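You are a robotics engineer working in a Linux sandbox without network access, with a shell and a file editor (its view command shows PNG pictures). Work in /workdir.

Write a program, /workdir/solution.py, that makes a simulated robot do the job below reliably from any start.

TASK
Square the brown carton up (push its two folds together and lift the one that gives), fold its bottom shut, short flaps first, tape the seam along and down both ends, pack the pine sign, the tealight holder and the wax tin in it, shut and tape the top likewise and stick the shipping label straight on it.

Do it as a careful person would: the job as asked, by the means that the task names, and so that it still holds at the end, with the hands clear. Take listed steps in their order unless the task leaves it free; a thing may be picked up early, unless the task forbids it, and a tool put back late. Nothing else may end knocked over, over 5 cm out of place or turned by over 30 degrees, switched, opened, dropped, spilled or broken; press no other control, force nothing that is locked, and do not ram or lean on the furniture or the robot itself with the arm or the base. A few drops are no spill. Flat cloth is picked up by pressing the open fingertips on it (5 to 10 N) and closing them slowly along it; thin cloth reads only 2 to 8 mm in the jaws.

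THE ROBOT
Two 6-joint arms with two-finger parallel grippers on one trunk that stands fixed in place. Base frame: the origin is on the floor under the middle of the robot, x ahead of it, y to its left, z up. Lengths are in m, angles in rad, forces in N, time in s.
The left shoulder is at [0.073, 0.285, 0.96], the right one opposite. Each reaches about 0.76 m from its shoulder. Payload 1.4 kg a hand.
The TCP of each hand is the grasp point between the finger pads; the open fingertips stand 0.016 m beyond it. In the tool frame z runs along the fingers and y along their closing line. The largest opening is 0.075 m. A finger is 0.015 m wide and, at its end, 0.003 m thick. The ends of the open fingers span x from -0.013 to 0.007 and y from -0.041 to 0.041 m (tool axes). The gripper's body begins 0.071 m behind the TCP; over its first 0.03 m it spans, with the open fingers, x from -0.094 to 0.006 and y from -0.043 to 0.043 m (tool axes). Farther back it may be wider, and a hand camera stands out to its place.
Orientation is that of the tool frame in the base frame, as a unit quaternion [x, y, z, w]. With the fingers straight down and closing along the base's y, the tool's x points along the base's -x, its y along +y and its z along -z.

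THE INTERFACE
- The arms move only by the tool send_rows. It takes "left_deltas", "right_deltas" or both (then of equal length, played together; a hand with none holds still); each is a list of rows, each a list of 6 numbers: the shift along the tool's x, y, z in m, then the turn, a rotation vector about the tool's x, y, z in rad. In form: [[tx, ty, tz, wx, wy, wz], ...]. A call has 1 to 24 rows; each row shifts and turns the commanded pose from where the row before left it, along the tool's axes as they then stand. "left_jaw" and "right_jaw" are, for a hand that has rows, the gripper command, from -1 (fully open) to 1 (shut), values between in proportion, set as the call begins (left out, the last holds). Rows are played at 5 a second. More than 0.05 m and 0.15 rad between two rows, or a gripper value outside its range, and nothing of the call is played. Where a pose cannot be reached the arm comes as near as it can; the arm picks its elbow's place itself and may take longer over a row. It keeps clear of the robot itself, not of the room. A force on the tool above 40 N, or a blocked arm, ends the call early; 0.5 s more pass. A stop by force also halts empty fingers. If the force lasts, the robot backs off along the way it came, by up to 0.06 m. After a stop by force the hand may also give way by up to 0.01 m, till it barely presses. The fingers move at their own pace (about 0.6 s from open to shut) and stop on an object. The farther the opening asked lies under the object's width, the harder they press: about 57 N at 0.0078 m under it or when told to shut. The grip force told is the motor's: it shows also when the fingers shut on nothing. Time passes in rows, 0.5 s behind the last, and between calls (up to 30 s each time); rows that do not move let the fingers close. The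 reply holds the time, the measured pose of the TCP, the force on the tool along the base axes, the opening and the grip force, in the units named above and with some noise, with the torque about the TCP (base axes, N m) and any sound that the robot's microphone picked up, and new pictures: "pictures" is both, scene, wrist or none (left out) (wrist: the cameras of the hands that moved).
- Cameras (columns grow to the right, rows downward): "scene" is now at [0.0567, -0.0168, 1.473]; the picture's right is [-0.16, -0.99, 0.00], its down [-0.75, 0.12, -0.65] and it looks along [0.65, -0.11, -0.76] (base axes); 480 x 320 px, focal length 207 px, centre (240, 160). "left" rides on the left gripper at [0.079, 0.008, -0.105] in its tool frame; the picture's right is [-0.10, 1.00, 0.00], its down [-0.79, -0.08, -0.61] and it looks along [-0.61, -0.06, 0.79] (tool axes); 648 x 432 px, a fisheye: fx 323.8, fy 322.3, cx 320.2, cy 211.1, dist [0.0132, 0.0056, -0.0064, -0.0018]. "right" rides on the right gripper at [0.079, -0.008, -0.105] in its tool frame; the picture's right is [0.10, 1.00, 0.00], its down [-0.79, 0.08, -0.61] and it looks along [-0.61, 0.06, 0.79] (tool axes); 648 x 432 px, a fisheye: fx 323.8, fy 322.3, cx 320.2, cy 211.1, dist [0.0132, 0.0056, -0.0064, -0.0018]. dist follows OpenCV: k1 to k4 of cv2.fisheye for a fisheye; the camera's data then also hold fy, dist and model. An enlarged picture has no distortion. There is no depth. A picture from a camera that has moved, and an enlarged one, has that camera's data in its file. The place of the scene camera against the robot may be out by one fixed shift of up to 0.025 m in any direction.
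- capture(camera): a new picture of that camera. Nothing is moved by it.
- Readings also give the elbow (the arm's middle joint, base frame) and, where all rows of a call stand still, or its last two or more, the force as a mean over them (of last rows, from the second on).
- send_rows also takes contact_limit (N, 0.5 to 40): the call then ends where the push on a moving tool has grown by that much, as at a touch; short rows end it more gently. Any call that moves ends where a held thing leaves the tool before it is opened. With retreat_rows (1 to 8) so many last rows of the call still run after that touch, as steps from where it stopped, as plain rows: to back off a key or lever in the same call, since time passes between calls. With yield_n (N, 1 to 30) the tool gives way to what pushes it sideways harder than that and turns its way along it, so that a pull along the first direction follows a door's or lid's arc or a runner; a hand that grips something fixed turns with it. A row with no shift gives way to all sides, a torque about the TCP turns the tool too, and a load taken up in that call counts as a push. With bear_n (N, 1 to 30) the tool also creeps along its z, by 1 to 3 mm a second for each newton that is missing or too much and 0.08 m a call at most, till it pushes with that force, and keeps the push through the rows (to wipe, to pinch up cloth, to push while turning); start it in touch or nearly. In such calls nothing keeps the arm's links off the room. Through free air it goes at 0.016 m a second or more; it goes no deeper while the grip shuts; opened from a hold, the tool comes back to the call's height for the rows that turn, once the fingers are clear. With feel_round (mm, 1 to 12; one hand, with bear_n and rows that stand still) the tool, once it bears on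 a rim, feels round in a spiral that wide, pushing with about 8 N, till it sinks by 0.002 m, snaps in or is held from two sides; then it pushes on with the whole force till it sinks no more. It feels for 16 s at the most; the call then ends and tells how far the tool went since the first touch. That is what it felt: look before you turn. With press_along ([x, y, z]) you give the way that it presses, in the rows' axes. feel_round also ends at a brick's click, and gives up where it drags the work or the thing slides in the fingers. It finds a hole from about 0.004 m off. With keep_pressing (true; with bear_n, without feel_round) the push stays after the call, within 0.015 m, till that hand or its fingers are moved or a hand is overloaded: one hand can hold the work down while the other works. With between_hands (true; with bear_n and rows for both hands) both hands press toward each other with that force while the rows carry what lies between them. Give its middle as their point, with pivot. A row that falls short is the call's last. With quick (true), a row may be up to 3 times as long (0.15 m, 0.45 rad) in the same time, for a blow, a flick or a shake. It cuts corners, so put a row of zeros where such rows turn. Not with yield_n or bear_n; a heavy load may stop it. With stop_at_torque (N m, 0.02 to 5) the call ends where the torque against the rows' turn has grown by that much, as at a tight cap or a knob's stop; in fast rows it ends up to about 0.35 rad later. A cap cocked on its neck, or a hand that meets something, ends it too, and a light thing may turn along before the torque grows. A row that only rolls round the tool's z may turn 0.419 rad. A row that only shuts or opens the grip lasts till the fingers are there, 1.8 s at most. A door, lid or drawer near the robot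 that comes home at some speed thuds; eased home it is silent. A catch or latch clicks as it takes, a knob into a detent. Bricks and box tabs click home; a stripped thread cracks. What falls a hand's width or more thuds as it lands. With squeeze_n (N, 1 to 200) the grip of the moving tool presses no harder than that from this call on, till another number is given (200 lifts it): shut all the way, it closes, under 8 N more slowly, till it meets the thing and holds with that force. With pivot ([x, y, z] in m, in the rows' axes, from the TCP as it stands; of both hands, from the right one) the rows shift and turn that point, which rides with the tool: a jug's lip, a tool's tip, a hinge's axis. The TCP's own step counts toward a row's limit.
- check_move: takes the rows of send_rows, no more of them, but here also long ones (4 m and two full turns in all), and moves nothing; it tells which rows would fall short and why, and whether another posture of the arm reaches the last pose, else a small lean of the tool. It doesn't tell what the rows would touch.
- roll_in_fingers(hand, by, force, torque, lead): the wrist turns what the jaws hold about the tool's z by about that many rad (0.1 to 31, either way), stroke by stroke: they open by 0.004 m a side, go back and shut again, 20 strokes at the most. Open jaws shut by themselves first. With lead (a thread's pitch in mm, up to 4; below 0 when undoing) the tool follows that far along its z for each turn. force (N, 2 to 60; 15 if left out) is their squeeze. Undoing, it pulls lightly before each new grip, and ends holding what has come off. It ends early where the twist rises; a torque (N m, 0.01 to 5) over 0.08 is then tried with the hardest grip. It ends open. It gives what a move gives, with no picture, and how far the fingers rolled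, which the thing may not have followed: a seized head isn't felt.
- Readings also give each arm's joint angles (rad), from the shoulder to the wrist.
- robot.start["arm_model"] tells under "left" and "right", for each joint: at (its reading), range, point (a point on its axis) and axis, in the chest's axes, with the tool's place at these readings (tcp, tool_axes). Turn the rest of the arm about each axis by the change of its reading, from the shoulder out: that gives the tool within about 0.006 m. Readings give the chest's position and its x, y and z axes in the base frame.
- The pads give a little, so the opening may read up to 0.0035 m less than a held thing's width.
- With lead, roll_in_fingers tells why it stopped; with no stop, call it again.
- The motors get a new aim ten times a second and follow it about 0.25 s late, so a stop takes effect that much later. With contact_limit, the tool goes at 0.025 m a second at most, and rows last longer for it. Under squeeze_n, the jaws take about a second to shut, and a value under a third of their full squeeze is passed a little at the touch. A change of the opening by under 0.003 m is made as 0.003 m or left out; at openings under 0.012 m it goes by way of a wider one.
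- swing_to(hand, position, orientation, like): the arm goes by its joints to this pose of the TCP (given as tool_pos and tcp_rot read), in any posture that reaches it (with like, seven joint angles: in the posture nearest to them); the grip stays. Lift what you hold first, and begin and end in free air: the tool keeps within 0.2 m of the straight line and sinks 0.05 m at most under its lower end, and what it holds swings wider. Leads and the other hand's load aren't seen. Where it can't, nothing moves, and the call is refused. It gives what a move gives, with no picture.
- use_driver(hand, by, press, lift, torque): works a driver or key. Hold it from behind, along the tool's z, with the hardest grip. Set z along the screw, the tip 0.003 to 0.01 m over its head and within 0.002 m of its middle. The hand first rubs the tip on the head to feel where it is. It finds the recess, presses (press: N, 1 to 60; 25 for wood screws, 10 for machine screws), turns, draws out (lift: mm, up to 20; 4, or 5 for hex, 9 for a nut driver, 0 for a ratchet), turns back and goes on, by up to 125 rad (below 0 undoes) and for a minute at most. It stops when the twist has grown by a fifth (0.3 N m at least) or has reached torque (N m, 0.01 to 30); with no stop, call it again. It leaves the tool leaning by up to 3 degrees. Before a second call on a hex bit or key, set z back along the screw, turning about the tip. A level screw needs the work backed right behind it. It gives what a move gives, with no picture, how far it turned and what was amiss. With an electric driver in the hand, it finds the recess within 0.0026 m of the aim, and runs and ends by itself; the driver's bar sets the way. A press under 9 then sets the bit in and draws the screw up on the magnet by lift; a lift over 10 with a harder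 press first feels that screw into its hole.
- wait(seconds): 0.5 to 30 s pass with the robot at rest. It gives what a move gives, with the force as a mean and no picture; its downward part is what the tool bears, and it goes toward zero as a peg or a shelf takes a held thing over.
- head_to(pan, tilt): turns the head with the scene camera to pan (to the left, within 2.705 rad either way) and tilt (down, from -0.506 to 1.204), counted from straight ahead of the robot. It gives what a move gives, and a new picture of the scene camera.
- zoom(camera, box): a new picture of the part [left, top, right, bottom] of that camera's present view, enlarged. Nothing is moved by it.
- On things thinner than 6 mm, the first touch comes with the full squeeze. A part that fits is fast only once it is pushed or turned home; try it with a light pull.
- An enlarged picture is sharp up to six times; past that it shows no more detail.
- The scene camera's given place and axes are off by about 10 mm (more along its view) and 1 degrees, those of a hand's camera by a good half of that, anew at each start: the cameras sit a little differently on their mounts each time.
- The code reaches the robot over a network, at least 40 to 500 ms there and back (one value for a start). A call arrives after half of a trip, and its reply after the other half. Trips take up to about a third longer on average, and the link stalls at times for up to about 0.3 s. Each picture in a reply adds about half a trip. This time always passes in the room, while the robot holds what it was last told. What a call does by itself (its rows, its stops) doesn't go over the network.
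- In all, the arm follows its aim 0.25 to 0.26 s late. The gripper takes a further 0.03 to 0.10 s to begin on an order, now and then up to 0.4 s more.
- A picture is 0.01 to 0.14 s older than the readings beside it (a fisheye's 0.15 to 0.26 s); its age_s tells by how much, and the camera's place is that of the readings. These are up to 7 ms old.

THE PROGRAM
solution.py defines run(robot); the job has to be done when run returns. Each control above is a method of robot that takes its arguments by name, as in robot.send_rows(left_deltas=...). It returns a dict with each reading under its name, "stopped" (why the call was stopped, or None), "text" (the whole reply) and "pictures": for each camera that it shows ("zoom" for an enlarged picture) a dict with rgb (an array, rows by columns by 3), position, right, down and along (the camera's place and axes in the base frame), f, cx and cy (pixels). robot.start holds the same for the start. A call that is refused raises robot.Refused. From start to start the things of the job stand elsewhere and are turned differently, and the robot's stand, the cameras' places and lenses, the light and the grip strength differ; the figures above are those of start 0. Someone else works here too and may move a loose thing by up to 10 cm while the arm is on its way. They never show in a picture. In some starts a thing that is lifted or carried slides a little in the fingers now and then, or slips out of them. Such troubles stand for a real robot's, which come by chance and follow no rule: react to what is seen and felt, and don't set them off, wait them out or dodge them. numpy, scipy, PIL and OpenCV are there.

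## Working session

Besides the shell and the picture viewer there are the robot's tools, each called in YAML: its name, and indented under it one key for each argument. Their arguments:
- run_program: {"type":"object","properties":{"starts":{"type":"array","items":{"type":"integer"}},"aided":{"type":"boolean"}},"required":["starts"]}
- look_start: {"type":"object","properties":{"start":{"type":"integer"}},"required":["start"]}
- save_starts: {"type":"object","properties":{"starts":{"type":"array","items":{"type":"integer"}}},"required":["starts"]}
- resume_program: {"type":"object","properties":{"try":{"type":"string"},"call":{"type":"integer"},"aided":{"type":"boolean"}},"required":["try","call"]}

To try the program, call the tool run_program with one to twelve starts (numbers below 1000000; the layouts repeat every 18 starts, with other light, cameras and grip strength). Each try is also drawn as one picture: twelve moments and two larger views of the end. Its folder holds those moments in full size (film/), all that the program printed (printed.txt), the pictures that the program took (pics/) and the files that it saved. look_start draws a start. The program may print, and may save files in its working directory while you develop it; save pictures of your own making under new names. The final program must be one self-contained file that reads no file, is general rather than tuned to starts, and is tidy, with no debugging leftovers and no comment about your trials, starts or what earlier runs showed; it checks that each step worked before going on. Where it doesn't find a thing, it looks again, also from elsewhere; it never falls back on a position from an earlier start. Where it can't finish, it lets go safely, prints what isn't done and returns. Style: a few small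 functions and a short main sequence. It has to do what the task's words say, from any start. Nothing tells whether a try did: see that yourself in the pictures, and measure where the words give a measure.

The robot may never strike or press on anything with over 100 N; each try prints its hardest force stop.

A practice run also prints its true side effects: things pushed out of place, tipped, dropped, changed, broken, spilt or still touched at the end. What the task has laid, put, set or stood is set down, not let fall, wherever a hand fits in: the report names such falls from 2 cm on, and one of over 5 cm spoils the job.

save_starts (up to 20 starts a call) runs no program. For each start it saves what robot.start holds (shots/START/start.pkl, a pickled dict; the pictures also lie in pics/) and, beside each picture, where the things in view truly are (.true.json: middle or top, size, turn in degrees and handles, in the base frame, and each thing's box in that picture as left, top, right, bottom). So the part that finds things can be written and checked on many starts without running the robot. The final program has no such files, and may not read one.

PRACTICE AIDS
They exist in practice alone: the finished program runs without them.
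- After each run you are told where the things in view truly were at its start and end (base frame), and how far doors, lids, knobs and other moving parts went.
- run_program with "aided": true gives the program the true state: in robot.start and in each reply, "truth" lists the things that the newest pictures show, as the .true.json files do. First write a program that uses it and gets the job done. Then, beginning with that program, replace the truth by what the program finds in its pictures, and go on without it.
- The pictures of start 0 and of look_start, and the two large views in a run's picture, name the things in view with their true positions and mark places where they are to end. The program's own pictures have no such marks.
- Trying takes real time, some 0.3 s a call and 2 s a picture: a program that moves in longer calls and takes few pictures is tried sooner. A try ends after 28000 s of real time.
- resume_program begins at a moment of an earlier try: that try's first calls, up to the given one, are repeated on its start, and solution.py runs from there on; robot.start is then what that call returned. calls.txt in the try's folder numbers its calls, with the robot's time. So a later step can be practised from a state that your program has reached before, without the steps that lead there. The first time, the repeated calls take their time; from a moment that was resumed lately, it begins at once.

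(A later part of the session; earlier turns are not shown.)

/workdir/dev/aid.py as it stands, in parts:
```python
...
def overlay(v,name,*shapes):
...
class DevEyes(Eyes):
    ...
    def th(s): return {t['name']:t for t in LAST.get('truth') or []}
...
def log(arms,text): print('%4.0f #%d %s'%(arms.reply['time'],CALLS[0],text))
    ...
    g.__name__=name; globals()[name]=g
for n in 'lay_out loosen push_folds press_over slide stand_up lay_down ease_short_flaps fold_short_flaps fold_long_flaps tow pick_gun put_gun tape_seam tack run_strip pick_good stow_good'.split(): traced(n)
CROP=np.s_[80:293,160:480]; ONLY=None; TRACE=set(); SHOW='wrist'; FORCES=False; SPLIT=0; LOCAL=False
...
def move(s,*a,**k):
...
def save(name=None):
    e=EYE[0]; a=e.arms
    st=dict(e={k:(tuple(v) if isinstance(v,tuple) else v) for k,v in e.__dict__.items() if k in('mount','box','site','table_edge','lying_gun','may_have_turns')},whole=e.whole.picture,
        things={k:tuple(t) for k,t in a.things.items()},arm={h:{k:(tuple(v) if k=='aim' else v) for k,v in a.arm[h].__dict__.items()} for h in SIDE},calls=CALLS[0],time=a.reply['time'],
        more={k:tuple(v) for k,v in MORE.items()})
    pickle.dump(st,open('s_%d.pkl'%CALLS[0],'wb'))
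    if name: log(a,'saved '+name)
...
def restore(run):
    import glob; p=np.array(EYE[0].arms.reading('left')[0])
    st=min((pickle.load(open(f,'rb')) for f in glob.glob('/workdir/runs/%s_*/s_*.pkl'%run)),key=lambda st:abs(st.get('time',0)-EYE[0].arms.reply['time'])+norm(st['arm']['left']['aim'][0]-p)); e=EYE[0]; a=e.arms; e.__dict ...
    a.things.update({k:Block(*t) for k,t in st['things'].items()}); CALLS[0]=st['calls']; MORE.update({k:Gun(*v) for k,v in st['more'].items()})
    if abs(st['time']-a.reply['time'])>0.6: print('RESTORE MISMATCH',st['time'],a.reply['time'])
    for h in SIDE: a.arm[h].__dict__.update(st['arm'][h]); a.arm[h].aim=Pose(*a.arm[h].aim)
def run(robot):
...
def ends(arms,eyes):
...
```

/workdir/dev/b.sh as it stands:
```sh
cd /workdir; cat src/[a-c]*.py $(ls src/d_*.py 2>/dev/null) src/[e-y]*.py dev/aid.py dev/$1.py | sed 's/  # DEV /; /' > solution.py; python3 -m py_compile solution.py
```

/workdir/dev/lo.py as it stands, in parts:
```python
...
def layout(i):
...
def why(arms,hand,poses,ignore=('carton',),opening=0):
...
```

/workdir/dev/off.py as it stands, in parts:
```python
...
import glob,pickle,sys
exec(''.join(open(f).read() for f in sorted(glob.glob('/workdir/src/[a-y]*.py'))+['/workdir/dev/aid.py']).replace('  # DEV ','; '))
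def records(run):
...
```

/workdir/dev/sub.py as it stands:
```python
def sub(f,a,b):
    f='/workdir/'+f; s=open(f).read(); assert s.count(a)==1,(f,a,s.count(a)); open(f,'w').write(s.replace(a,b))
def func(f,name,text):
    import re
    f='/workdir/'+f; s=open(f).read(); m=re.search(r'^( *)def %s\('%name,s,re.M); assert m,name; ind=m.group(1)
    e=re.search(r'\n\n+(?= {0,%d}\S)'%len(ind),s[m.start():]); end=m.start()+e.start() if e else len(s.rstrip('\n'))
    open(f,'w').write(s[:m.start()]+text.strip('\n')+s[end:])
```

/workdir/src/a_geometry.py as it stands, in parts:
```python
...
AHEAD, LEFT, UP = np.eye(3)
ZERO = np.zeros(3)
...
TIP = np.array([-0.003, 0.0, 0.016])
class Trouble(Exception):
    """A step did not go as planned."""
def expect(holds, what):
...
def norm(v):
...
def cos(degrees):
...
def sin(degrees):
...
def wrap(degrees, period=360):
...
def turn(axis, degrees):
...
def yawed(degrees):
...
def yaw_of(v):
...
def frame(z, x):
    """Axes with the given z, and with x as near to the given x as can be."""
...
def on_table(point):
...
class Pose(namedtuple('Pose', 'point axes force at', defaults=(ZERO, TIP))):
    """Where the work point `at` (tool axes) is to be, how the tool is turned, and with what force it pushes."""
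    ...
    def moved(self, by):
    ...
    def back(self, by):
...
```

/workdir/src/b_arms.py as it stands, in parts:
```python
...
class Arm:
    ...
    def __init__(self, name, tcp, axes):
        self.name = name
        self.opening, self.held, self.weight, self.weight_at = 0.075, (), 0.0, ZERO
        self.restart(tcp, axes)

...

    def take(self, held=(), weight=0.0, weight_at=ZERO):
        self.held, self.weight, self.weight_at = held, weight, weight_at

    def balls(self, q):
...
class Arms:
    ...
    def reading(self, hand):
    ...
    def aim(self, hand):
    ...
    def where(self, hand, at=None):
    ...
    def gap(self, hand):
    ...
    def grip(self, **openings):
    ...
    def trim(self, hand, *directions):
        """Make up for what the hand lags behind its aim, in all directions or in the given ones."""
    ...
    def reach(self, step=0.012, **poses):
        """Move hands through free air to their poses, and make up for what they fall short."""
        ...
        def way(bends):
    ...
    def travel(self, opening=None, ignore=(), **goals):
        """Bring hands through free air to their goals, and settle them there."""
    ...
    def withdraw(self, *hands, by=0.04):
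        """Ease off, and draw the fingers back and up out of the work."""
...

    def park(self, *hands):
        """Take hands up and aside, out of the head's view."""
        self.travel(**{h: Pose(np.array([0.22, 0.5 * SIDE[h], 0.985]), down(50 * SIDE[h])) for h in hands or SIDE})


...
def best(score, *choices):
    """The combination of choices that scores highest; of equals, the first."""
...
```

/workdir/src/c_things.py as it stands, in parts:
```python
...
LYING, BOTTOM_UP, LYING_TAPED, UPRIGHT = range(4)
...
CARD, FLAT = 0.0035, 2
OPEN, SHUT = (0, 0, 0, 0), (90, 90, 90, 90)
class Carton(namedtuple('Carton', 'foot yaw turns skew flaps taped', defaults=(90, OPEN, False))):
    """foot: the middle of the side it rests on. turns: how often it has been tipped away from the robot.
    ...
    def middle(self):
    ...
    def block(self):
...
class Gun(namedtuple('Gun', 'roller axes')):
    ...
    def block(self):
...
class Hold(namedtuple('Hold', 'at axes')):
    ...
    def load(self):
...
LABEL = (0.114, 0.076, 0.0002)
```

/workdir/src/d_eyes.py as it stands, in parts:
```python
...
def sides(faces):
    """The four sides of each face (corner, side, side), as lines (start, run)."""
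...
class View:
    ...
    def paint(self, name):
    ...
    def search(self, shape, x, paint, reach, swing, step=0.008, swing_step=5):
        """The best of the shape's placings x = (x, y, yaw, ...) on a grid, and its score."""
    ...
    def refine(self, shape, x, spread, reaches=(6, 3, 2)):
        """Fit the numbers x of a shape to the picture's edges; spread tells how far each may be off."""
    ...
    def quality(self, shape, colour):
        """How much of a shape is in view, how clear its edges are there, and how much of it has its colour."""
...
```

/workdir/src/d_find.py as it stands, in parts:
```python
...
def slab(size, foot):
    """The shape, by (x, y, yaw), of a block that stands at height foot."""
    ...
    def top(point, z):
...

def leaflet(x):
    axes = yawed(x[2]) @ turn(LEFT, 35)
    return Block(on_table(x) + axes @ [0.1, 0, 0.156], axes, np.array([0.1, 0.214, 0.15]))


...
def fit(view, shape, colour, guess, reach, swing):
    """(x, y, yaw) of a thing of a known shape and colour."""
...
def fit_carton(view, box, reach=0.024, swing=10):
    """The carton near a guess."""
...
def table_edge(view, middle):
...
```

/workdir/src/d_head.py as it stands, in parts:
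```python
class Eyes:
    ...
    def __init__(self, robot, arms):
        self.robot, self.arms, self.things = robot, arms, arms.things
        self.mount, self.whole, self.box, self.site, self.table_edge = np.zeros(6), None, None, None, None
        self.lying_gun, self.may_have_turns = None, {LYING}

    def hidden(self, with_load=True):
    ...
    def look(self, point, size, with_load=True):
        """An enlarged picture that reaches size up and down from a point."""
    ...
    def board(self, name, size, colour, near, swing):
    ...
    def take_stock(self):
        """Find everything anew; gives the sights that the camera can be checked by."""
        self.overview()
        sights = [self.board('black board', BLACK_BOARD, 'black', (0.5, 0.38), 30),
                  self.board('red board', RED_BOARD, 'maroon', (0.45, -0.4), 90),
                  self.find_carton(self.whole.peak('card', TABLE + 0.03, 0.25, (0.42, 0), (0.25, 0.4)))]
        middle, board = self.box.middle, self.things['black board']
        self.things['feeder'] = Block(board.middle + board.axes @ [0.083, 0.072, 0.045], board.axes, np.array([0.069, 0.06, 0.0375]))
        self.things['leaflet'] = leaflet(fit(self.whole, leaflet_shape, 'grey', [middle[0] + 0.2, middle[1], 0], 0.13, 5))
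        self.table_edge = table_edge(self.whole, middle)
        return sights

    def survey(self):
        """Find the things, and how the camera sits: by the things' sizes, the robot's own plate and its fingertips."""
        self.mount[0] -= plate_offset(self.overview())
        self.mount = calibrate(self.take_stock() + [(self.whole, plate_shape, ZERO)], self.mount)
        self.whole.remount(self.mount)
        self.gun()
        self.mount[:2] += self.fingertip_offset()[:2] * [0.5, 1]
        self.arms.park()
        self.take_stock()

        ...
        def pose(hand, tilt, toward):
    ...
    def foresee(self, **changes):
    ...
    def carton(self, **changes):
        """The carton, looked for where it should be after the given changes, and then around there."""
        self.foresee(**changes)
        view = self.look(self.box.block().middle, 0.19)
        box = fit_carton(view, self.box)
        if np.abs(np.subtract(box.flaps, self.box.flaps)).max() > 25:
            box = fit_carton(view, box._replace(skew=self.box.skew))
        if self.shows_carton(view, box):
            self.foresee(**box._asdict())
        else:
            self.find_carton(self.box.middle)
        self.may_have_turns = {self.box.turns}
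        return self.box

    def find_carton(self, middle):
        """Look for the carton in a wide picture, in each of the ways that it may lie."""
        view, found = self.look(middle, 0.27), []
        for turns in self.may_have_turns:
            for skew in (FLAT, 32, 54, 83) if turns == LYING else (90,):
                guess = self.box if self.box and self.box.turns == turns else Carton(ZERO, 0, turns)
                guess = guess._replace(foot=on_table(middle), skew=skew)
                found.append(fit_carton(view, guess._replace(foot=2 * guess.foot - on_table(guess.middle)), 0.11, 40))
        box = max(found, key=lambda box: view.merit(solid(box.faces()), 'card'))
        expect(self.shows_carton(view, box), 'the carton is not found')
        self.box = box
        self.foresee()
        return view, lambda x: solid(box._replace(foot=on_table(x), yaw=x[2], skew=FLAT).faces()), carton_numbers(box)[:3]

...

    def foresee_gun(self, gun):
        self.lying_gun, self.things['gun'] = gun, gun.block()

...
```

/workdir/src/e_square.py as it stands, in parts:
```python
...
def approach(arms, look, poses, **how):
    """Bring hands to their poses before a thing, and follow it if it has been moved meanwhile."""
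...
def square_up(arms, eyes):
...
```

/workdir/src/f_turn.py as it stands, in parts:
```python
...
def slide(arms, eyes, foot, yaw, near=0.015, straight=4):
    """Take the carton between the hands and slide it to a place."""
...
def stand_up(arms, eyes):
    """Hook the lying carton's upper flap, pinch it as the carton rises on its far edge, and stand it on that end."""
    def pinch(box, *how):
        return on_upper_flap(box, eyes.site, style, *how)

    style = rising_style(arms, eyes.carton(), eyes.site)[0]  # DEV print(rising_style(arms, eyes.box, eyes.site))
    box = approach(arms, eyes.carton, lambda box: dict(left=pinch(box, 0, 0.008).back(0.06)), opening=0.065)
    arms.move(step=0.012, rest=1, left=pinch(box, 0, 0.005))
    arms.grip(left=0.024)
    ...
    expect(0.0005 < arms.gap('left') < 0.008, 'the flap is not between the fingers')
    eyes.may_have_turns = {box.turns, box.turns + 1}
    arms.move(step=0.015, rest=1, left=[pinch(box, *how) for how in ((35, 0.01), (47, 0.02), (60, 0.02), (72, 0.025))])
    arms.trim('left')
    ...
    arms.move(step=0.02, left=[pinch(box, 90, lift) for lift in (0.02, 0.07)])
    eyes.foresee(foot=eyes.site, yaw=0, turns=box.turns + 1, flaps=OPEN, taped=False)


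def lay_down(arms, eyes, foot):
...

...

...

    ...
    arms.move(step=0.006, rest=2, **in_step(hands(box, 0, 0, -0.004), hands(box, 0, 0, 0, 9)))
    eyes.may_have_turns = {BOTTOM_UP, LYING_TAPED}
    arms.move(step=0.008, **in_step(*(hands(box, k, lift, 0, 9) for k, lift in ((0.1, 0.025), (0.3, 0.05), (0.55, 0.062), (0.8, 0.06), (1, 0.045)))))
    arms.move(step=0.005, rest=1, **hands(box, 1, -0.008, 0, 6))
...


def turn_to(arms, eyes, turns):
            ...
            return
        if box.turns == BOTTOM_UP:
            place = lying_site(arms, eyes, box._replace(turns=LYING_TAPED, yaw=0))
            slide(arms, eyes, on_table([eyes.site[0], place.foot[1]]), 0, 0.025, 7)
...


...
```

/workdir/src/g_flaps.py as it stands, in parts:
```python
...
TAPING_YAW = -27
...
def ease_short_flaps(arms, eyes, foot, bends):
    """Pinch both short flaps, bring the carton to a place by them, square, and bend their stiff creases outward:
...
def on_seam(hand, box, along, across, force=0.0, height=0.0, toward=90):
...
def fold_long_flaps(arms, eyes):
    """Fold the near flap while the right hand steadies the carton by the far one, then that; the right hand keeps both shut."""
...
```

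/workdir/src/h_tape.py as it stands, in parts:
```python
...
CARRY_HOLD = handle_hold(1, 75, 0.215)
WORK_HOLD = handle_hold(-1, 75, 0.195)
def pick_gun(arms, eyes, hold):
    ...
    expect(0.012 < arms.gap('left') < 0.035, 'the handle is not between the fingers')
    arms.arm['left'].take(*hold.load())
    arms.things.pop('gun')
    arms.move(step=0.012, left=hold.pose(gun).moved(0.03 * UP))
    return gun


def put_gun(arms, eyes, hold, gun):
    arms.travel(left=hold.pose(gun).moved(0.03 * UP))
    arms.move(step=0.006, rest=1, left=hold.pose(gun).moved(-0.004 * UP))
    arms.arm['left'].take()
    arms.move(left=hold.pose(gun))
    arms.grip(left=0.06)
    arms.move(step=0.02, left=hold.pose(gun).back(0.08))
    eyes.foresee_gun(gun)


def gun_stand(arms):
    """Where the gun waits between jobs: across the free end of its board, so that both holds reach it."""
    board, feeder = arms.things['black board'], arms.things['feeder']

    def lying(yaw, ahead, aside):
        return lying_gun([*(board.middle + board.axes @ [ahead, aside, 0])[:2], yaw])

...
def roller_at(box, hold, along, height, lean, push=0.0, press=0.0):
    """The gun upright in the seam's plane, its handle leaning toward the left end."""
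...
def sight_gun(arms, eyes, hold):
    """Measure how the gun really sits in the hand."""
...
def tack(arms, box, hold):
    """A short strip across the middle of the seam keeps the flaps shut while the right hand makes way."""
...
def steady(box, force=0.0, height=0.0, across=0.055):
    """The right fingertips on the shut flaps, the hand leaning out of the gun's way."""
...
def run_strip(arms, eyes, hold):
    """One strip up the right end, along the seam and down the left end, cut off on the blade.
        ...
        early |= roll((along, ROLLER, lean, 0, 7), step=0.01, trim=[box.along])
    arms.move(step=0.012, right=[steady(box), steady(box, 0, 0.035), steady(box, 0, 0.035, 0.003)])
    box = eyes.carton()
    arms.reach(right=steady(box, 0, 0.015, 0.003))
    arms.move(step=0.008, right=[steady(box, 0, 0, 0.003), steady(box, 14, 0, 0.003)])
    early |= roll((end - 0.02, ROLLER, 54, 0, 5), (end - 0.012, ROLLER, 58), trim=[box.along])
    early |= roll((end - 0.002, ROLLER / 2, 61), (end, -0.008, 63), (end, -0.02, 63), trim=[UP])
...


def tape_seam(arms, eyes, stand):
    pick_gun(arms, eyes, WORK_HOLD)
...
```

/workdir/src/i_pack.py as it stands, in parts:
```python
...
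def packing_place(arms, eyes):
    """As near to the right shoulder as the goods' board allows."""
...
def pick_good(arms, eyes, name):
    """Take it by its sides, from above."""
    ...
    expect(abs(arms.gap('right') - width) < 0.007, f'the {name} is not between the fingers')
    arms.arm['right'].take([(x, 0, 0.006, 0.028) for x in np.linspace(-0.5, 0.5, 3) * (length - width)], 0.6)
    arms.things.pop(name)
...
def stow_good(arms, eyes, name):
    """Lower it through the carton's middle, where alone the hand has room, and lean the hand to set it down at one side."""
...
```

View /workdir/pics/a.png

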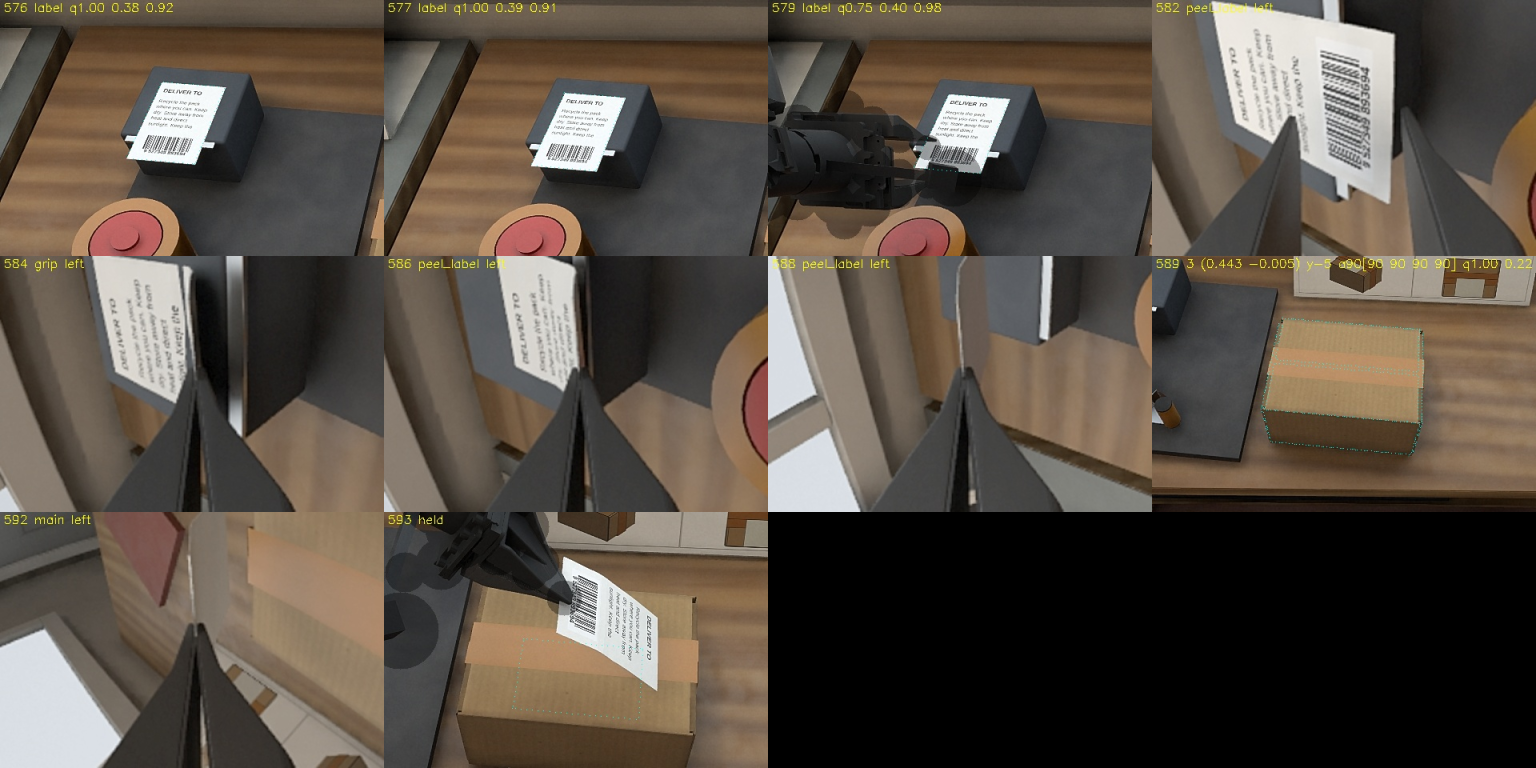

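```bash
cd /workdir && cat > src/j_label.py <<'E'


# ---------------------------------------------------------------- the label

BITE = 0.02


def label_pinch(point, way, pitch):
    """The jaws one above the other at the label's end; way is level and runs along the label."""
    return Pose(point, frame(cos(pitch) * way - sin(pitch) * UP, np.cross(way, UP)))


def label_place(box, side):
    """On one of the long flaps, beside the seam."""
    return box.top + 0.03 * side * box.across


def laying(box, side, angle, lift=0.0):
    """The left hand, with the label's free end at its place and the label rising from there by angle."""
    end = label_place(box, side) - LABEL[0] / 2 * box.along
    return label_pinch(end + (LABEL[0] - BITE) * (cos(angle) * box.along + sin(angle) * UP) + lift * UP, -box.along, 35)


def laying_side(arms, box):
    """The flap on which the left hand can lay the label, and the room that it has there."""
    def room(side):
        return min(0.015, arms.room(['carton'], 0.012, left=[laying(box, side, *how) for how in ((50, 0.03), (25, 0), (3, 0))]))

    side, = best(room, (-1, 1))
    return side, room(side)


def peel_label(arms, eyes):
    """Pinch the end that hangs over the feeder, and peel the label off backward and up."""
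    def pinch(label, ahead=0.0, up=0.0):
        return label_pinch(label.middle + label.axes @ [0.01 + ahead - LABEL[0] / 2, 0, up], label.axes[:, 0], pitch)

    pitch = np.interp(eyes.label().middle[0], [0.41, 0.48], [48, 36])
    label = approach(arms, eyes.label, lambda label: dict(left=pinch(label).back(0.05)), opening=0.04)
    arms.reach(left=pinch(label).back(0.03))
    arms.move(step=0.008, rest=1, left=pinch(label))
    arms.move(step=0.006, rest=3, opening=0, left=pinch(label, 0.008, 0.012))
    arms.move(step=0.008, left=pinch(label, -0.02, 0.04))
    arms.move(step=0.015, left=pinch(label, -0.04, 0.15))
    arms.arm['left'].take([(k * 0.025, -0.025, 0.07, 0.035) for k in (-1, 1)])


def lay_label(arms, eyes, side):
    """Line the hanging label up with the carton, touch down with its free end and lay it down from there."""
    held = box = approach(arms, eyes.carton, lambda box: dict(left=laying(box, side, 50, 0.035)))
    for _ in range(4):
        arms.move(step=0.01, rest=3, left=laying(held, side, 50, 0.015))
        end, yaw = eyes.held_label(*arms.reading('left'))
        off, askew = label_place(box, side) - LABEL[0] / 2 * box.along - end, wrap(box.yaw - 90 - yaw)  # DEV log(arms, 'off %s askew %.1f' % (off, askew))
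        if norm(off[:2]) < 0.006 and abs(askew) < 1.5:
            break
        turned = held._replace(yaw=held.yaw + askew)
        held = turned._replace(foot=held.foot + (off + laying(held, side, 90).point - laying(turned, side, 90).point) * [1, 1, 0])
    arms.arm['left'].take()
    arms.move(step=0.006, rest=2, left=[laying(held, side, 50, off[2] + 0.012), *(laying(held, side, angle) for angle in (35, 20, 4))])


def rub_label(arms, eyes, side):
    """Hold the label down while the left hand lets go, and rub it on from its middle out."""
    def finger(along, across=0.0, force=0.0, height=0.0):
        return on_seam('right', box, along, 0.03 * side + across, force, height)

    box, pinch = eyes.box, arms.aim('left')
    arms.travel(right=finger(-0.03, height=0.025), opening=0)
    arms.move(step=0.008, rest=1, right=[finger(-0.03), finger(-0.03, 0, 8)])
    arms.grip(left=0.012)
    arms.move(step=0.006, left=[pinch.moved(0.03 * box.along + 0.003 * UP), pinch.moved(0.06 * box.along + 0.03 * UP)])
    arms.park('left')
    for opening in (0, 0.045):
        arms.move(step=0.008, rest=1, opening=opening, right=finger(0, 0, 8))
        arms.trim('right', box.across)
        arms.move(step=0.01, rest=1, right=[finger(0.055, 0, 8), finger(-0.055, 0, 8)])
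    arms.withdraw('right')
E
python3 - <<'E'
exec(open('/workdir/dev/sub.py').read())
sub('src/d_head.py',"    def foresee_gun(self, gun):",'''    def held_label(self, tcp, axes):
        """The middle of the hanging label's free end, and the way that it points."""
        view, edge = self.look(tcp + 0.05 * axes[:, 2], 0.11, with_load=False), tcp - 0.004 * axes[:, 2]
        x = np.array([*edge[:2], yaw_of(axes[:, 2]), edge[2], 0, -np.degrees(np.arcsin(axes[2, 2])), 20])
        x = view.search(hanging_label, x, view.paint('white'), 0.02, 10, 0.004)[0]
        x = view.refine(hanging_label, x, [0.01, 0.01, 4, 0.003, 3, 5, 10], (8, 6, 3, 2))
        shown, edges, coloured = view.quality(hanging_label(x), 'white')  # DEV overlay(view, 'held q%.2f %.2f %.2f' % (shown, edges, coloured), hanging_label(x)); print('held label', x, self.th().get('shipping label'))
        expect(edges > 0.15 and coloured > 0.4, 'the label is not seen in the hand')
        start, run = hanging_label(x)[1][-1]
        return start + run / 2, x[2]

    def foresee_gun(self, gun):''')
sub('src/d_find.py',"def leaflet(x):",'''def hanging_label(x):
    """The label's shape by (x, y, yaw, z) of its held end, and by how it is rolled, is pitched and droops."""
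    axes = yawed(x[2]) @ turn(AHEAD, x[4])
    runs, width = [LABEL[0] / 3 * axes @ turn(LEFT, x[5] + k * x[6])[:, 0] for k in (0, 0.7, 1)], LABEL[1] * axes[:, 1]
    corners = np.cumsum([x[[0, 1, 3]] - width / 2, *runs[:2]], 0)
    faces = np.array([(corner, run, width) for corner, run in zip(corners, runs)])
    return faces, sides(faces)[[*range(7), 11]]


def leaflet(x):''')
E
cat > dev/m3.py <<'E'
TRACE={'lay_label','rub_label'}; SHOW='zoom'; FORCES=False; SPLIT=2
def main(arms,eyes):
    restore('127'); 
    side,room=laying_side(arms,eyes.box)
    peel_label(arms,eyes); save('peeled')
    lay_label(arms,eyes,side); save('laid'); rub_label(arms,eyes,side); arms.park(); box=eyes.carton()
    v=eyes.look(box.top,0.11); overlay(v,'end',slab(LABEL,box.top[2])([*label_place(box,side)[:2],box.yaw+90])); print(eyes.th().get('shipping label'),box.top)
    save('end')
E
sh dev/b.sh m3
```

```text
(no output)
```

resume_program:
  try: "127_start4"
  call: 575
  aided: true

```text
start 4: the program ran to its end; ended at 1132 s after 44 calls; force stops 0; side effects: none; picture: runs/128_start4/film.png
truly, at the start (base frame, m): pine sign middle [0.517, -0.491, 0.764], turned -33.0 degrees; brown carton inside top [0.453, -0.12, 0.818], turned -94.0 degrees; tealight holder middle [0.49, -0.618, 0.775], turned -39.0 degrees; wax tin middle [0.409, -0.562, 0.769], turned -35.0 degrees; shipping label middle [0.588, 0.34, 0.83], turned -95.0 degrees; brown carton left bottom flap middle [0.415, -0.087, 0.748], turned to 0.0 degrees (shut 90.0, open 0.0); brown carton front bottom flap middle [0.409, -0.117, 0.742], turned to 0.0 degrees (shut 90.0, open 0.0); brown carton left wall middle [0.499, -0.093, 0.748], turned to 2.0 degrees (shut 90.0, open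 0.0); brown carton back bottom flap middle [0.399, -0.266, 0.751], turned to 0.0 degrees (shut 90.0, open 0.0); red work board middle [0.477, -0.548, 0.747], turned -35.0 degrees; brown carton right bottom flap middle [0.4, -0.297, 0.744], turned to -0.0 degrees (shut 90.0, open 0.0); brown carton left top flap middle [0.584, -0.099, 0.748], turned to 0.0 degrees (shut 90.0, open 0.0); brown carton back wall middle [0.487, -0.272, 0.751], turned to 178.0 degrees (shut 90.0, open 0.0); red tape gun middle [0.504, 0.207, 0.784], turned -5.0 degrees; black work board middle [0.516, 0.274, 0.747], turned -95.0 degrees
truly, at the end (base frame, m): brown carton middle [0.519, 0.021, 0.792], turned -96.0 degrees; brown carton inside top [0.442, 0.03, 0.748], turned -96.0 degrees; shipping label middle [0.418, 0.039, 0.845], turned 174.0 degrees; red tape gun middle [0.43, 0.402, 0.784], turned -83.0 degrees; red work board middle [0.477, -0.548, 0.747], turned -35.0 degrees; black work board middle [0.516, 0.274, 0.747], turned -95.0 degrees
truly, parts that move: brown carton left bottom flap turns from 90 (shut) to 0 (open) degrees: 0 at the start, 0 to 0 on the way, 0 at the end; brown carton front bottom flap turns from 90 (shut) to 0 (open) degrees: 0 at the start, 0 to 0 on the way, 0 at the end; brown carton left wall turns from 90 (shut) to 0 (open) degrees: 2 at the start, 2 to 90.2 on the way, 90.2 at the end; brown carton back bottom flap turns from 90 (shut) to 0 (open) degrees: 0 at the start, 0 to 90 on the way, 90 at the end; brown carton right bottom flap turns from 90 (shut) to 0 (open) degrees: -0 at the start, -0 to 89.7 on the way, 89.7 at the end; brown carton left top flap turns from 90 (shut) to 0 (open) degrees: 0 at the start, 0 to 92.4 on the way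, 91.4 at the end; brown carton back wall turns from 90 (shut) to 0 (open) degrees: 178 at the start, 89.8 to 178 on the way, 89.8 at the end; brown carton right wall turns from 90 (shut) to 0 (open) degrees: 90.2 at the start, 90.2 to 90.2 on the way, 90.2 at the end
label [ 0.592  0.339 -5.535]
label [ 0.592  0.339 -5.601]
label [ 0.592  0.339 -5.728]
1063 #584 saved peeled
1063 #585 BOX 3 (0.442 -0.005) y-5 a90[90 90 90 90]
1068 #587 BOX 3 (0.443 -0.005) y-5 a90[90 90 90 90] TRUE 3 (0.439 -0.003) y-5 a90[90 90 92 97]
1070 #589  .lay_l L(2 1 0) T 3 (0.439 -0.003) y-5 a90[90 90 92 97] G(-72 255 -63) rot(27 58 86) apart 349
held label [  0.41    0.011 -92.883   0.946  -0.53   34.867  14.537] {'name': 'shipping label', 'centre': [0.405, -0.028, 0.905], 'size': [0.076, 0.114, 0.0], 'yaw': 177.0, 'tilt': 46, 'foot_top_z': [0.866, 0.944]}
1070 #590 off [ 0.002  0.013 -0.021] askew -2.6
1073 #592  .lay_l L(1 -1 -1) T 3 (0.439 -0.003) y-5 a90[90 90 92 97] G(-72 255 -63) rot(28 58 88) apart 361
held label [  0.417   0.025 -94.955   0.947   0.234  34.118  16.318] {'name': 'shipping label', 'centre': [0.411, -0.014, 0.906], 'size': [0.076, 0.114, 0.0], 'yaw': 175.0, 'tilt': 46, 'foot_top_z': [0.867, 0.945]}
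1073 #593 off [-0.002 -0.002 -0.022] askew -0.5
1076 #595  .lay_l L(3 0 2) T 3 (0.439 -0.003) y-5 a90[90 90 92 97]
1080 #597  .lay_l L(1 4 -2) T 3 (0.439 -0.003) y-5 a90[90 90 92 97]
1080 #597 saved laid
1092 #601  .rub_l R(2 -6 1) T 3 (0.439 -0.003) y-5 a90[90 90 92 97]
1098 #604  .rub_l L(0 1 6) T 3 (0.439 -0.003) y-5 a90[90 90 92 97]
1104 #607  .rub_l R(-11 9 1) T 3 (0.439 -0.003) y-5 a90[90 90 92 97]
1109 #609  .rub_l R(6 -8 2) T 3 (0.442 0.028) y-6 a90[90 90 91 97]
1112 #611  .rub_l R(4 13 1) T 3 (0.442 0.030) y-6 a90[90 90 91 97]
1117 #613  .rub_l R(10 -8 2) T 3 (0.442 0.030) y-6 a90[90 90 91 97]
1128 #617 BOX 3 (0.446 0.029) y-7 a90[90 90 90 90] ?
{'name': 'shipping label', 'centre': [0.418, 0.039, 0.845], 'size': [0.076, 0.114, 0.0], 'yaw': 174.0, 'tilt': 0, 'foot_top_z': [0.844, 0.845]} [0.446 0.029 0.847]
1128 #618 saved end
```

```bash
cd /workdir && python3 dev/o.py 4 590 999 4 0.8
```

```text
/workdir/runs/128_start4 13
```

View /workdir/pics/a.png

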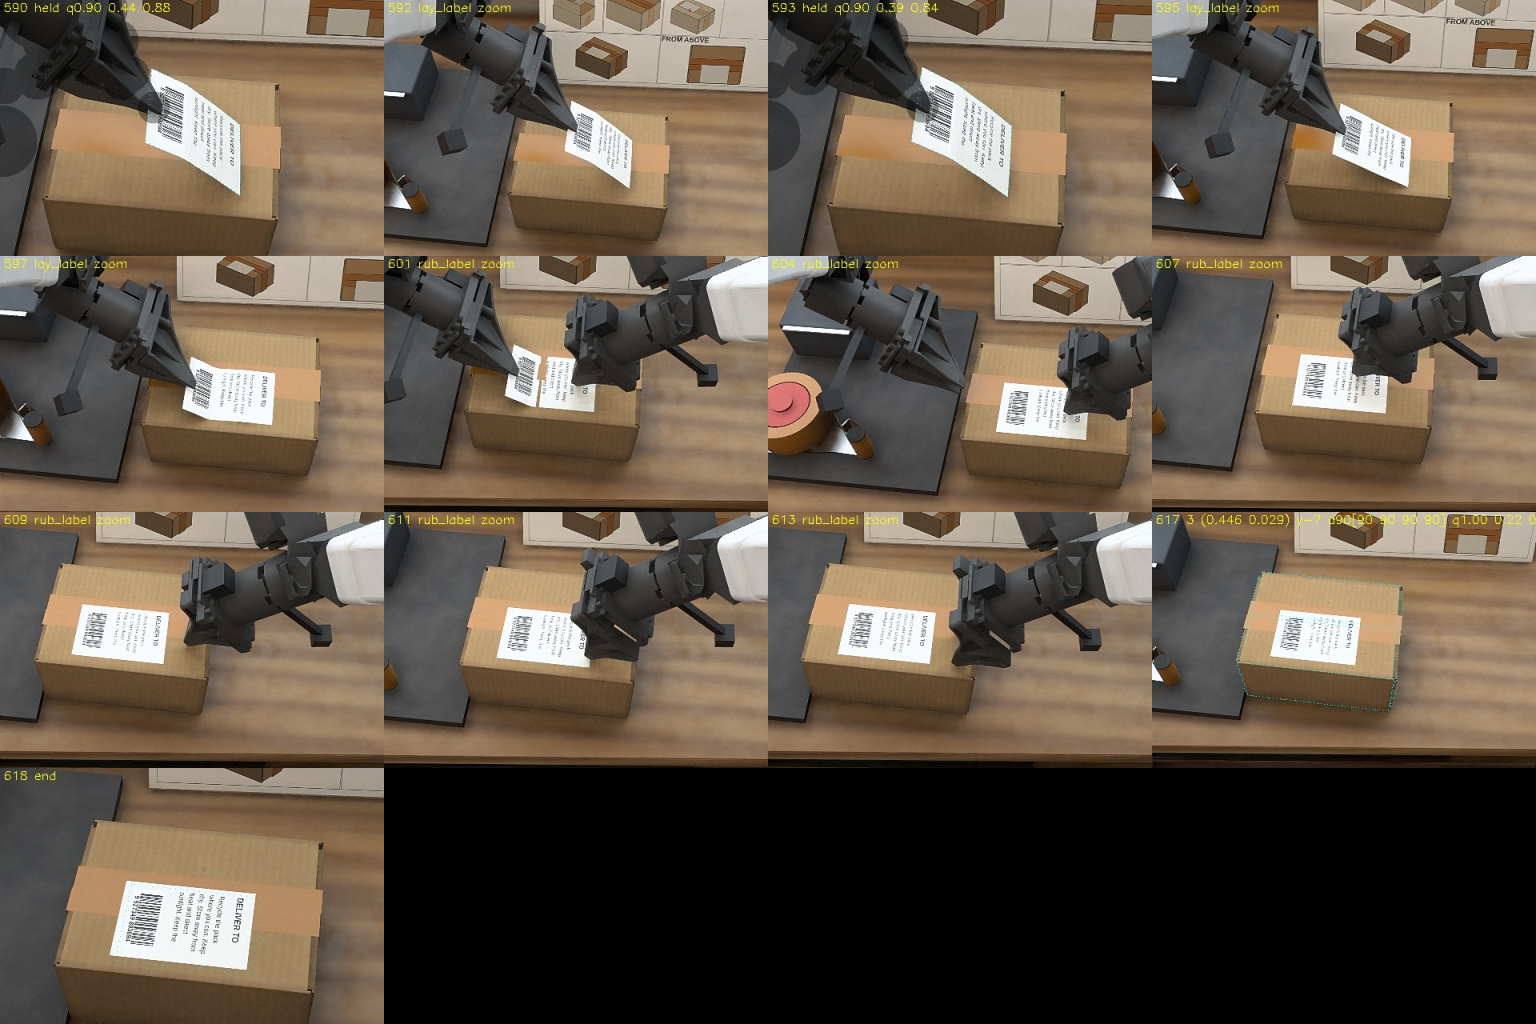

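```bash
cd /workdir && python3 - <<'E'
exec(open('/workdir/dev/sub.py').read())
f='src/j_label.py'
sub(f,"BITE = 0.02\n","BITE = 0.021\n")
sub(f,"((50, 0.03), (25, 0), (3, 0))","((42, 0.035), (25, 0), (8, 0))")
func(f,'lay_label','''def lay_label(arms, eyes, side):
    """Line the hanging label up with the carton, touch down with its free end and lay it down from there."""
    held = box = approach(arms, eyes.carton, lambda box: dict(left=laying(box, side, 42, 0.04)))
    for _ in range(4):
        arms.move(step=0.01, rest=3, left=laying(held, side, 42, 0.025))
        end, yaw = eyes.held_label(*arms.reading('left'))
        off, askew = label_place(box, side) - LABEL[0] / 2 * box.along - end, wrap(box.yaw - 90 - yaw)  # DEV log(arms, 'off %s askew %.1f' % (off, askew))
        if norm(off[:2]) < 0.006 and abs(askew) < 1.5:
            break
        turned = held._replace(yaw=held.yaw + askew)
        held = turned._replace(foot=held.foot + (off + laying(held, side, 90).point - laying(turned, side, 90).point) * [1, 1, 0])
    arms.arm['left'].take()
    arms.move(step=0.006, rest=1, left=laying(held, side, 42, 0.022 + off[2]))
    held = held._replace(foot=held.foot + box.along * (box.along @ (box.foot - held.foot)))
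    arms.move(step=0.006, rest=2, left=[laying(held, side, angle) for angle in (30, 18, 8)])
''')
func(f,'rub_label','''def rub_label(arms, eyes, side):
    """Hold the label down while the left hand lets go, and stroke it on. The fingers are drawn, which does not drag the carton."""
    def finger(along, force=0.0, height=0.0):
        return on_seam('right', box, along, 0.03 * side, force, height)

    box, pinch = eyes.box, arms.aim('left')
    arms.travel(right=finger(-0.035, 0, 0.025), opening=0)
    arms.move(step=0.008, rest=1, right=[finger(-0.035), finger(-0.035, 8)])
    arms.grip(left=0.012)
    arms.move(step=0.006, left=[pinch.moved(0.03 * box.along + 0.003 * UP), pinch.moved(0.06 * box.along + 0.03 * UP)])
    arms.park('left')
    for opening in (0, 0.048, 0.024):
        arms.move(step=0.012, opening=opening, right=[finger(-0.04), finger(-0.04, 0, 0.02)])
        box = eyes.carton()
        arms.reach(right=finger(0.05, 0, 0.014))
        arms.move(step=0.008, rest=1, right=[finger(0.05), finger(0.05, 8)])
        arms.move(step=0.01, rest=1, right=finger(-0.058, 8))
    arms.withdraw('right')


def stick_label(arms, eyes):
    if laying_side(arms, eyes.carton())[1] < 0.012:
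        slide(arms, eyes, eyes.site, -8, 0.025, 6)
        arms.park()
    side = laying_side(arms, eyes.box)[0]
    peel_label(arms, eyes)
    lay_label(arms, eyes, side)
    rub_label(arms, eyes, side)
    arms.park()
    expect(abs(eyes.stuck_label(label_place(eyes.carton(), side))) < 8, 'the label is not straight')
''')
f='src/d_head.py'
sub(f,"    def foresee_gun(self, gun):",'''    def stuck_label(self, place):
        """By how much the label that lies near a place on the carton is askew."""
        view, shape = self.look(place, 0.12), slab(LABEL, place[2] - 0.002)
        x = fit(view, shape, 'white', [*place[:2], self.box.yaw + 90], 0.04, 20)  # DEV overlay(view, 'stuck q%.2f %.2f %.2f' % view.quality(shape(x), 'white'), shape(x)); print('stuck', np.round(1000 * (x[:2] - place[:2])), round(x[2] - 90 - self.box.yaw, 1), self.th().get('shipping label'))
        expect(view.quality(shape(x), 'white')[2] > 0.5, 'the label is not on the carton')
        return x[2] - 90 - self.box.yaw

    def foresee_gun(self, gun):''')
sub(f,'''        self.mount, self.whole, self.box, self.site, self.table_edge = np.zeros(6), None, None, None, None
        self.lying_gun, self.may_have_turns = None, {LYING}
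''','''        self.mount, self.whole, self.site, self.table_edge = np.zeros(6), None, None, None
        self.box, self.or_else, self.lying_gun = Carton(on_table([0.4, 0]), 0, LYING, FLAT), [], None
''')
sub(f,"        self.may_have_turns = {self.box.turns}\n","        self.or_else = []\n")
sub(f,'''        view, found = self.look(middle, 0.27), []
        for turns in self.may_have_turns:
            for skew in (FLAT, 32, 54, 83) if turns == LYING else (90,):
                guess = self.box if self.box and self.box.turns == turns else Carton(ZERO, 0, turns)
                guess = guess._replace(foot=on_table(middle), skew=skew)
                found.append(fit_carton(view, guess._replace(foot=2 * guess.foot - on_table(guess.middle)), 0.11, 40))
''','''        view, found = self.look(middle, 0.27), []
        for box in (self.box, *self.or_else):
            for skew in (FLAT, 32, 54, 83) if box.turns == LYING else (90,):
                guess = box._replace(foot=on_table(middle), skew=skew)
                found.append(fit_carton(view, guess._replace(foot=2 * guess.foot - on_table(guess.middle)), 0.11, 40))
            found.append(fit_carton(view, box))
''')
sub(f,'''        self.table_edge = table_edge(self.whole, middle)
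        return sights
''','''        self.table_edge = table_edge(self.whole, middle)
        self.gun()
        return sights
''')
sub(f,"        self.gun()\n        self.mount[:2]","        self.mount[:2]")
f='src/f_turn.py'
sub(f,"    eyes.may_have_turns = {box.turns, box.turns + 1}\n","    stood = Carton(eyes.site, 0, box.turns + 1)\n    eyes.or_else = [box, stood]\n")
sub(f,"    eyes.foresee(foot=eyes.site, yaw=0, turns=box.turns + 1, flaps=OPEN, taped=False)","    eyes.foresee(**stood._asdict())")
sub(f,"    eyes.may_have_turns = {BOTTOM_UP, LYING_TAPED}\n","    eyes.or_else = [box, box._replace(foot=foot, turns=LYING_TAPED)]\n")
sub(f,'''        if box.turns == BOTTOM_UP:
            place =''','''        if box.turns == LYING and abs(box.skew - 90) > 6:
            square_up(arms, eyes)
        elif box.turns == BOTTOM_UP:
            place =''')
f='src/b_arms.py'
sub(f,'''        self.opening, self.held, self.weight, self.weight_at = 0.075, (), 0.0, ZERO
''','''        self.opening = 0.075
        self.take()
''')
sub(f,'''    def take(self, held=(), weight=0.0, weight_at=ZERO):
        self.held, self.weight, self.weight_at = held, weight, weight_at
''','''    def take(self, held=(), weight=0.0, weight_at=ZERO, origin=None):
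        """Note the load, as balls in the tool's axes, and the pose in which it was taken."""
        self.held, self.weight, self.weight_at, self.origin = held, weight, weight_at, origin
''')
sub(f,"    def park(self, *hands):",'''    def set_down(self, hand, pose, opening):
        self.travel(**{hand: pose.moved(0.03 * UP)})
        self.move(step=0.006, rest=1, **{hand: pose.moved(-0.004 * UP)})
        self.arm[hand].take()
        self.move(**{hand: pose})
        self.grip(**{hand: opening})
        self.move(step=0.02, **{hand: pose.back(0.08)})

    def park(self, *hands):''')
f='src/h_tape.py'
sub(f,"    arms.arm['left'].take(*hold.load())\n    arms.things.pop('gun')","    arms.arm['left'].take(*hold.load(), hold.pose(gun))\n    arms.things.pop('gun')")
func(f,'put_gun','''def put_gun(arms, eyes, hold, gun):
    arms.set_down('left', hold.pose(gun), 0.06)
    eyes.foresee_gun(gun)


def move_gun(arms, eyes, place):
    """Lay the gun at a place on its board."""
    for _ in range(3):
        gun = eyes.gun()
        if norm(gun.block().middle - place.block().middle) < 0.025 and gun.axes[:, 0] @ place.axes[:, 0] > cos(12):
            return
        pick_gun(arms, eyes, CARRY_HOLD)
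        put_gun(arms, eyes, CARRY_HOLD, place)
        arms.park('left')
    raise Trouble('the tape gun is not in its place')
''')
sub(f,"    arms.move(step=0.012, left=hold.pose(gun).moved(0.03 * UP))\n    return gun\n","    arms.move(step=0.012, left=hold.pose(gun).moved(0.03 * UP))\n")
sub(f,"    arms.arm['left'].take(*hold.load())\n    return hold","    arms.arm['left'].take(*hold.load(), arms.arm['left'].origin)\n    return hold")
func(f,'steady','''def steady(box, across, force=0.0, height=0.0):
    """The right fingertips on the shut flaps: beside the seam with the hand leaning out of the gun's way, or on the seam."""
    along, bearing, pitch = (np.interp(across, [0, 0.055], ends) for ends in ([-0.06, -0.04], [30, 40], [47, 35]))
    axes = frame(box.axes @ [-cos(pitch) * sin(bearing), cos(pitch) * cos(bearing), -sin(pitch)], UP)
    return Pose(box.top + along * box.along + across * box.across + height * UP, axes, -force * UP, np.array([-0.011, 0, 0.015]))
''')
sub(f,'''    arms.move(step=0.012, right=[steady(box), steady(box, 0, 0.035), steady(box, 0, 0.035, 0.003)])
    box = eyes.carton()
    arms.reach(right=steady(box, 0, 0.015, 0.003))
    arms.move(step=0.008, right=[steady(box, 0, 0, 0.003), steady(box, 14, 0, 0.003)])
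''','''    arms.move(step=0.012, right=[steady(box, 0.055), steady(box, 0.055, 0, 0.035), steady(box, 0, 0, 0.035)])
    box = eyes.carton()
    arms.reach(right=steady(box, 0, 0, 0.015))
    arms.move(step=0.008, right=[steady(box, 0), steady(box, 0, 14)])
''')
func(f,'tape_seam','''def seal(arms, eyes, stand):
    """Fold the long flaps shut and tape them."""
    if eyes.carton().taped:
        slide(arms, eyes, eyes.site, TAPING_YAW, 0.025, 6)
        arms.park()
    else:
        fold_long_flaps(arms, eyes)
    pick_gun(arms, eyes, WORK_HOLD)
    arms.move(left=arms.aim('left').moved(0.08 * UP))
    box = eyes.carton()
    arms.travel(left=roller_at(box, WORK_HOLD, 0.03, 0.05, 25))
    hold = sight_gun(arms, eyes, WORK_HOLD)
    if not box.taped:
        tack(arms, box, hold)
        arms.withdraw('right')
        expect(min(eyes.carton().flaps[:2]) > 68, 'the tack does not hold')
        box = eyes.carton(skew=90, flaps=SHUT, taped=True)
    expect(abs(box.yaw - TAPING_YAW) < 12, 'the carton has turned')
    arms.travel(right=steady(box, 0.055, 0, 0.03), opening=0)
    arms.move(step=0.008, rest=1, right=[steady(box, 0.055), steady(box, 0.055, 14)])
    arms.move(rest=2, left=roller_at(box, hold, -0.06, 0.05, 15))
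    hold = sight_gun(arms, eyes, hold)
    whole = run_strip(arms, eyes, hold)  # DEV print('STRIP', whole); whole = True
    arms.withdraw('right')
    put_gun(arms, eyes, hold, stand)
    arms.park()  # DEV eyes.carton(); ends(arms, eyes)
    expect(whole, 'the strip is not whole')
''')
f='src/i_pack.py'
sub(f,"(length - width)], 0.6)","(length - width)], 0.6, ZERO, pose)")
open(f,'a').write('''


def open_up(arms, eyes):
    """Bring the carton near the goods and splay its short flaps, to make room for the hand."""
    ease_short_flaps(arms, eyes, packing_place(arms, eyes), (-70, -25))
    arms.park()


def pack(arms, eyes, name):
    pick_good(arms, eyes, name)
    stow_good(arms, eyes, name)
    arms.park('right')
''')
open('src/y_flow.py','w').write('''

# ---------------------------------------------------------------- the job


def let_go(arms, eyes):
    """Ease off, put back what is carried and take both hands out of the way."""
    for hand, arm in arms.arm.items():
        here = Pose(arms.where(hand, TIP), arms.reading(hand)[1])
        arm.bias, carries = ZERO, arm.origin is not None and arms.gap(hand) > 0.01
        if not carries:
            arm.take()
        arms.move(rest=3, opening=None if carries or arms.gap(hand) < 0.0005 else max(0.03, arm.opening), **{hand: here})
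        for _ in range(4):
            arms.withdraw(hand)
            if arms.things['carton'].gap(arms.where(hand)) > 0.02:
                break
        if carries:
            arms.move(step=0.015, **{hand: arms.aim(hand).moved(0.06 * UP)})
            arms.set_down(hand, arm.origin, 0.075)
    arms.park()


def attempt(arms, eyes, step, *what):
    """Do a step; after trouble, let go, look at everything anew and try it again."""
    for left in range(TRIES, -1, -1):
        try:
            if left < TRIES:
                let_go(arms, eyes)
                eyes.take_stock()
            return step(arms, eyes, *what)
        except (Trouble, arms.robot.Refused) as trouble:
            print(f'{step.__name__}: {trouble}')  # DEV log(arms, 'TROUBLE'); overlay(eyes.look(eyes.box.middle + 0.04 * UP, 0.25), 'trouble')
    raise Trouble(f'{step.__name__} has failed')


TRIES = 1
''')
f='dev/aid.py'
sub(f,"'lying_gun','may_have_turns')}","'lying_gun')}")
sub(f,"(tuple(v) if k=='aim' else v)","(tuple(v) if k in ('aim','origin') and v is not None else v)")
sub(f,"a.arm[h].aim=Pose(*a.arm[h].aim)","a.arm[h].aim=Pose(*a.arm[h].aim); a.arm[h].origin=a.arm[h].origin and Pose(*a.arm[h].origin)")
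sub(f,"pick_gun put_gun tape_seam tack run_strip pick_good stow_good'","pick_gun tack run_strip pick_good stow_good peel_label lay_label rub_label let_go'")
E
cat > dev/l1.py <<'E'
exec(open('dev/lo.py').read())
for i in (1,2,4,6,10,16,17):
    arms,e=layout(i)
    print(i,e.site[:2].round(2),[why(arms,'right',[steady(Carton(e.site,yaw,UPRIGHT,90,SHUT,True),a,0,h) for h in (0,0.035)],('carton','black board','gun','feeder')) for yaw in (-15,-27,-39) for a in (0.055,0)])
E
python3 dev/l1.py
```

```text
1 [0.39 0.03] ['J4 50', 'J6 61', 'J6 71', 'J6 6', 'J6 11', 'J6 -49']
2 [ 0.38 -0.02] ['J4 34', 'J6 90', 'table 92', 'J6 36', 'J6 47', 'J6 -22']
4 [ 0.44 -0.01] ['J4 -23', 'J6 91', 'J4 78', 'J6 39', 'J6 46', 'J6 -17']
6 [0.4  0.03] ['J4 41', 'J6 63', 'J6 73', 'J6 8', 'J6 13', 'J6 -47']
10 [0.38 0.03] ['J4 61', 'J6 58', 'J6 69', 'J6 2', 'J6 8', 'J6 -53']
16 [0.35 0.03] ['leafl 64', 'J6 52', 'J6 64', 'J6 -5', 'J6 3', 'J6 -61']
17 [ 0.38 -0.  ] ['J4 45', 'J6 77', 'J6 91', 'J6 22', 'J6 31', 'J6 -35']
```

```bash
cd /workdir && sed -i 's/\[30, 40\], \[47, 35\]/[50, 40], [46, 35]/' src/h_tape.py && python3 dev/l1.py
```

```text
1 [0.39 0.03] ['J4 50', 'J4 52', 'J6 71', 'J6 89', 'J6 11', 'J6 33']
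2 [ 0.38 -0.02] ['J4 34', 'J4 45', 'table 92', 'J4 95', 'J6 47', 'J6 63']
4 [ 0.44 -0.01] ['J4 -23', 'J4 9', 'J4 78', 'J4 70', 'J6 46', 'J6 67']
6 [0.4  0.03] ['J4 41', 'J4 45', 'J6 73', 'J6 91', 'J6 13', 'J6 36']
10 [0.38 0.03] ['J4 61', 'J4 61', 'J6 69', 'J6 86', 'J6 8', 'J6 29']
16 [0.35 0.03] ['leafl 64', 'J4 75', 'J6 64', 'J6 80', 'J6 3', 'J6 22']
17 [ 0.38 -0.  ] ['J4 45', 'J4 51', 'J6 91', 'J4 104', 'J6 31', 'J6 50']
```

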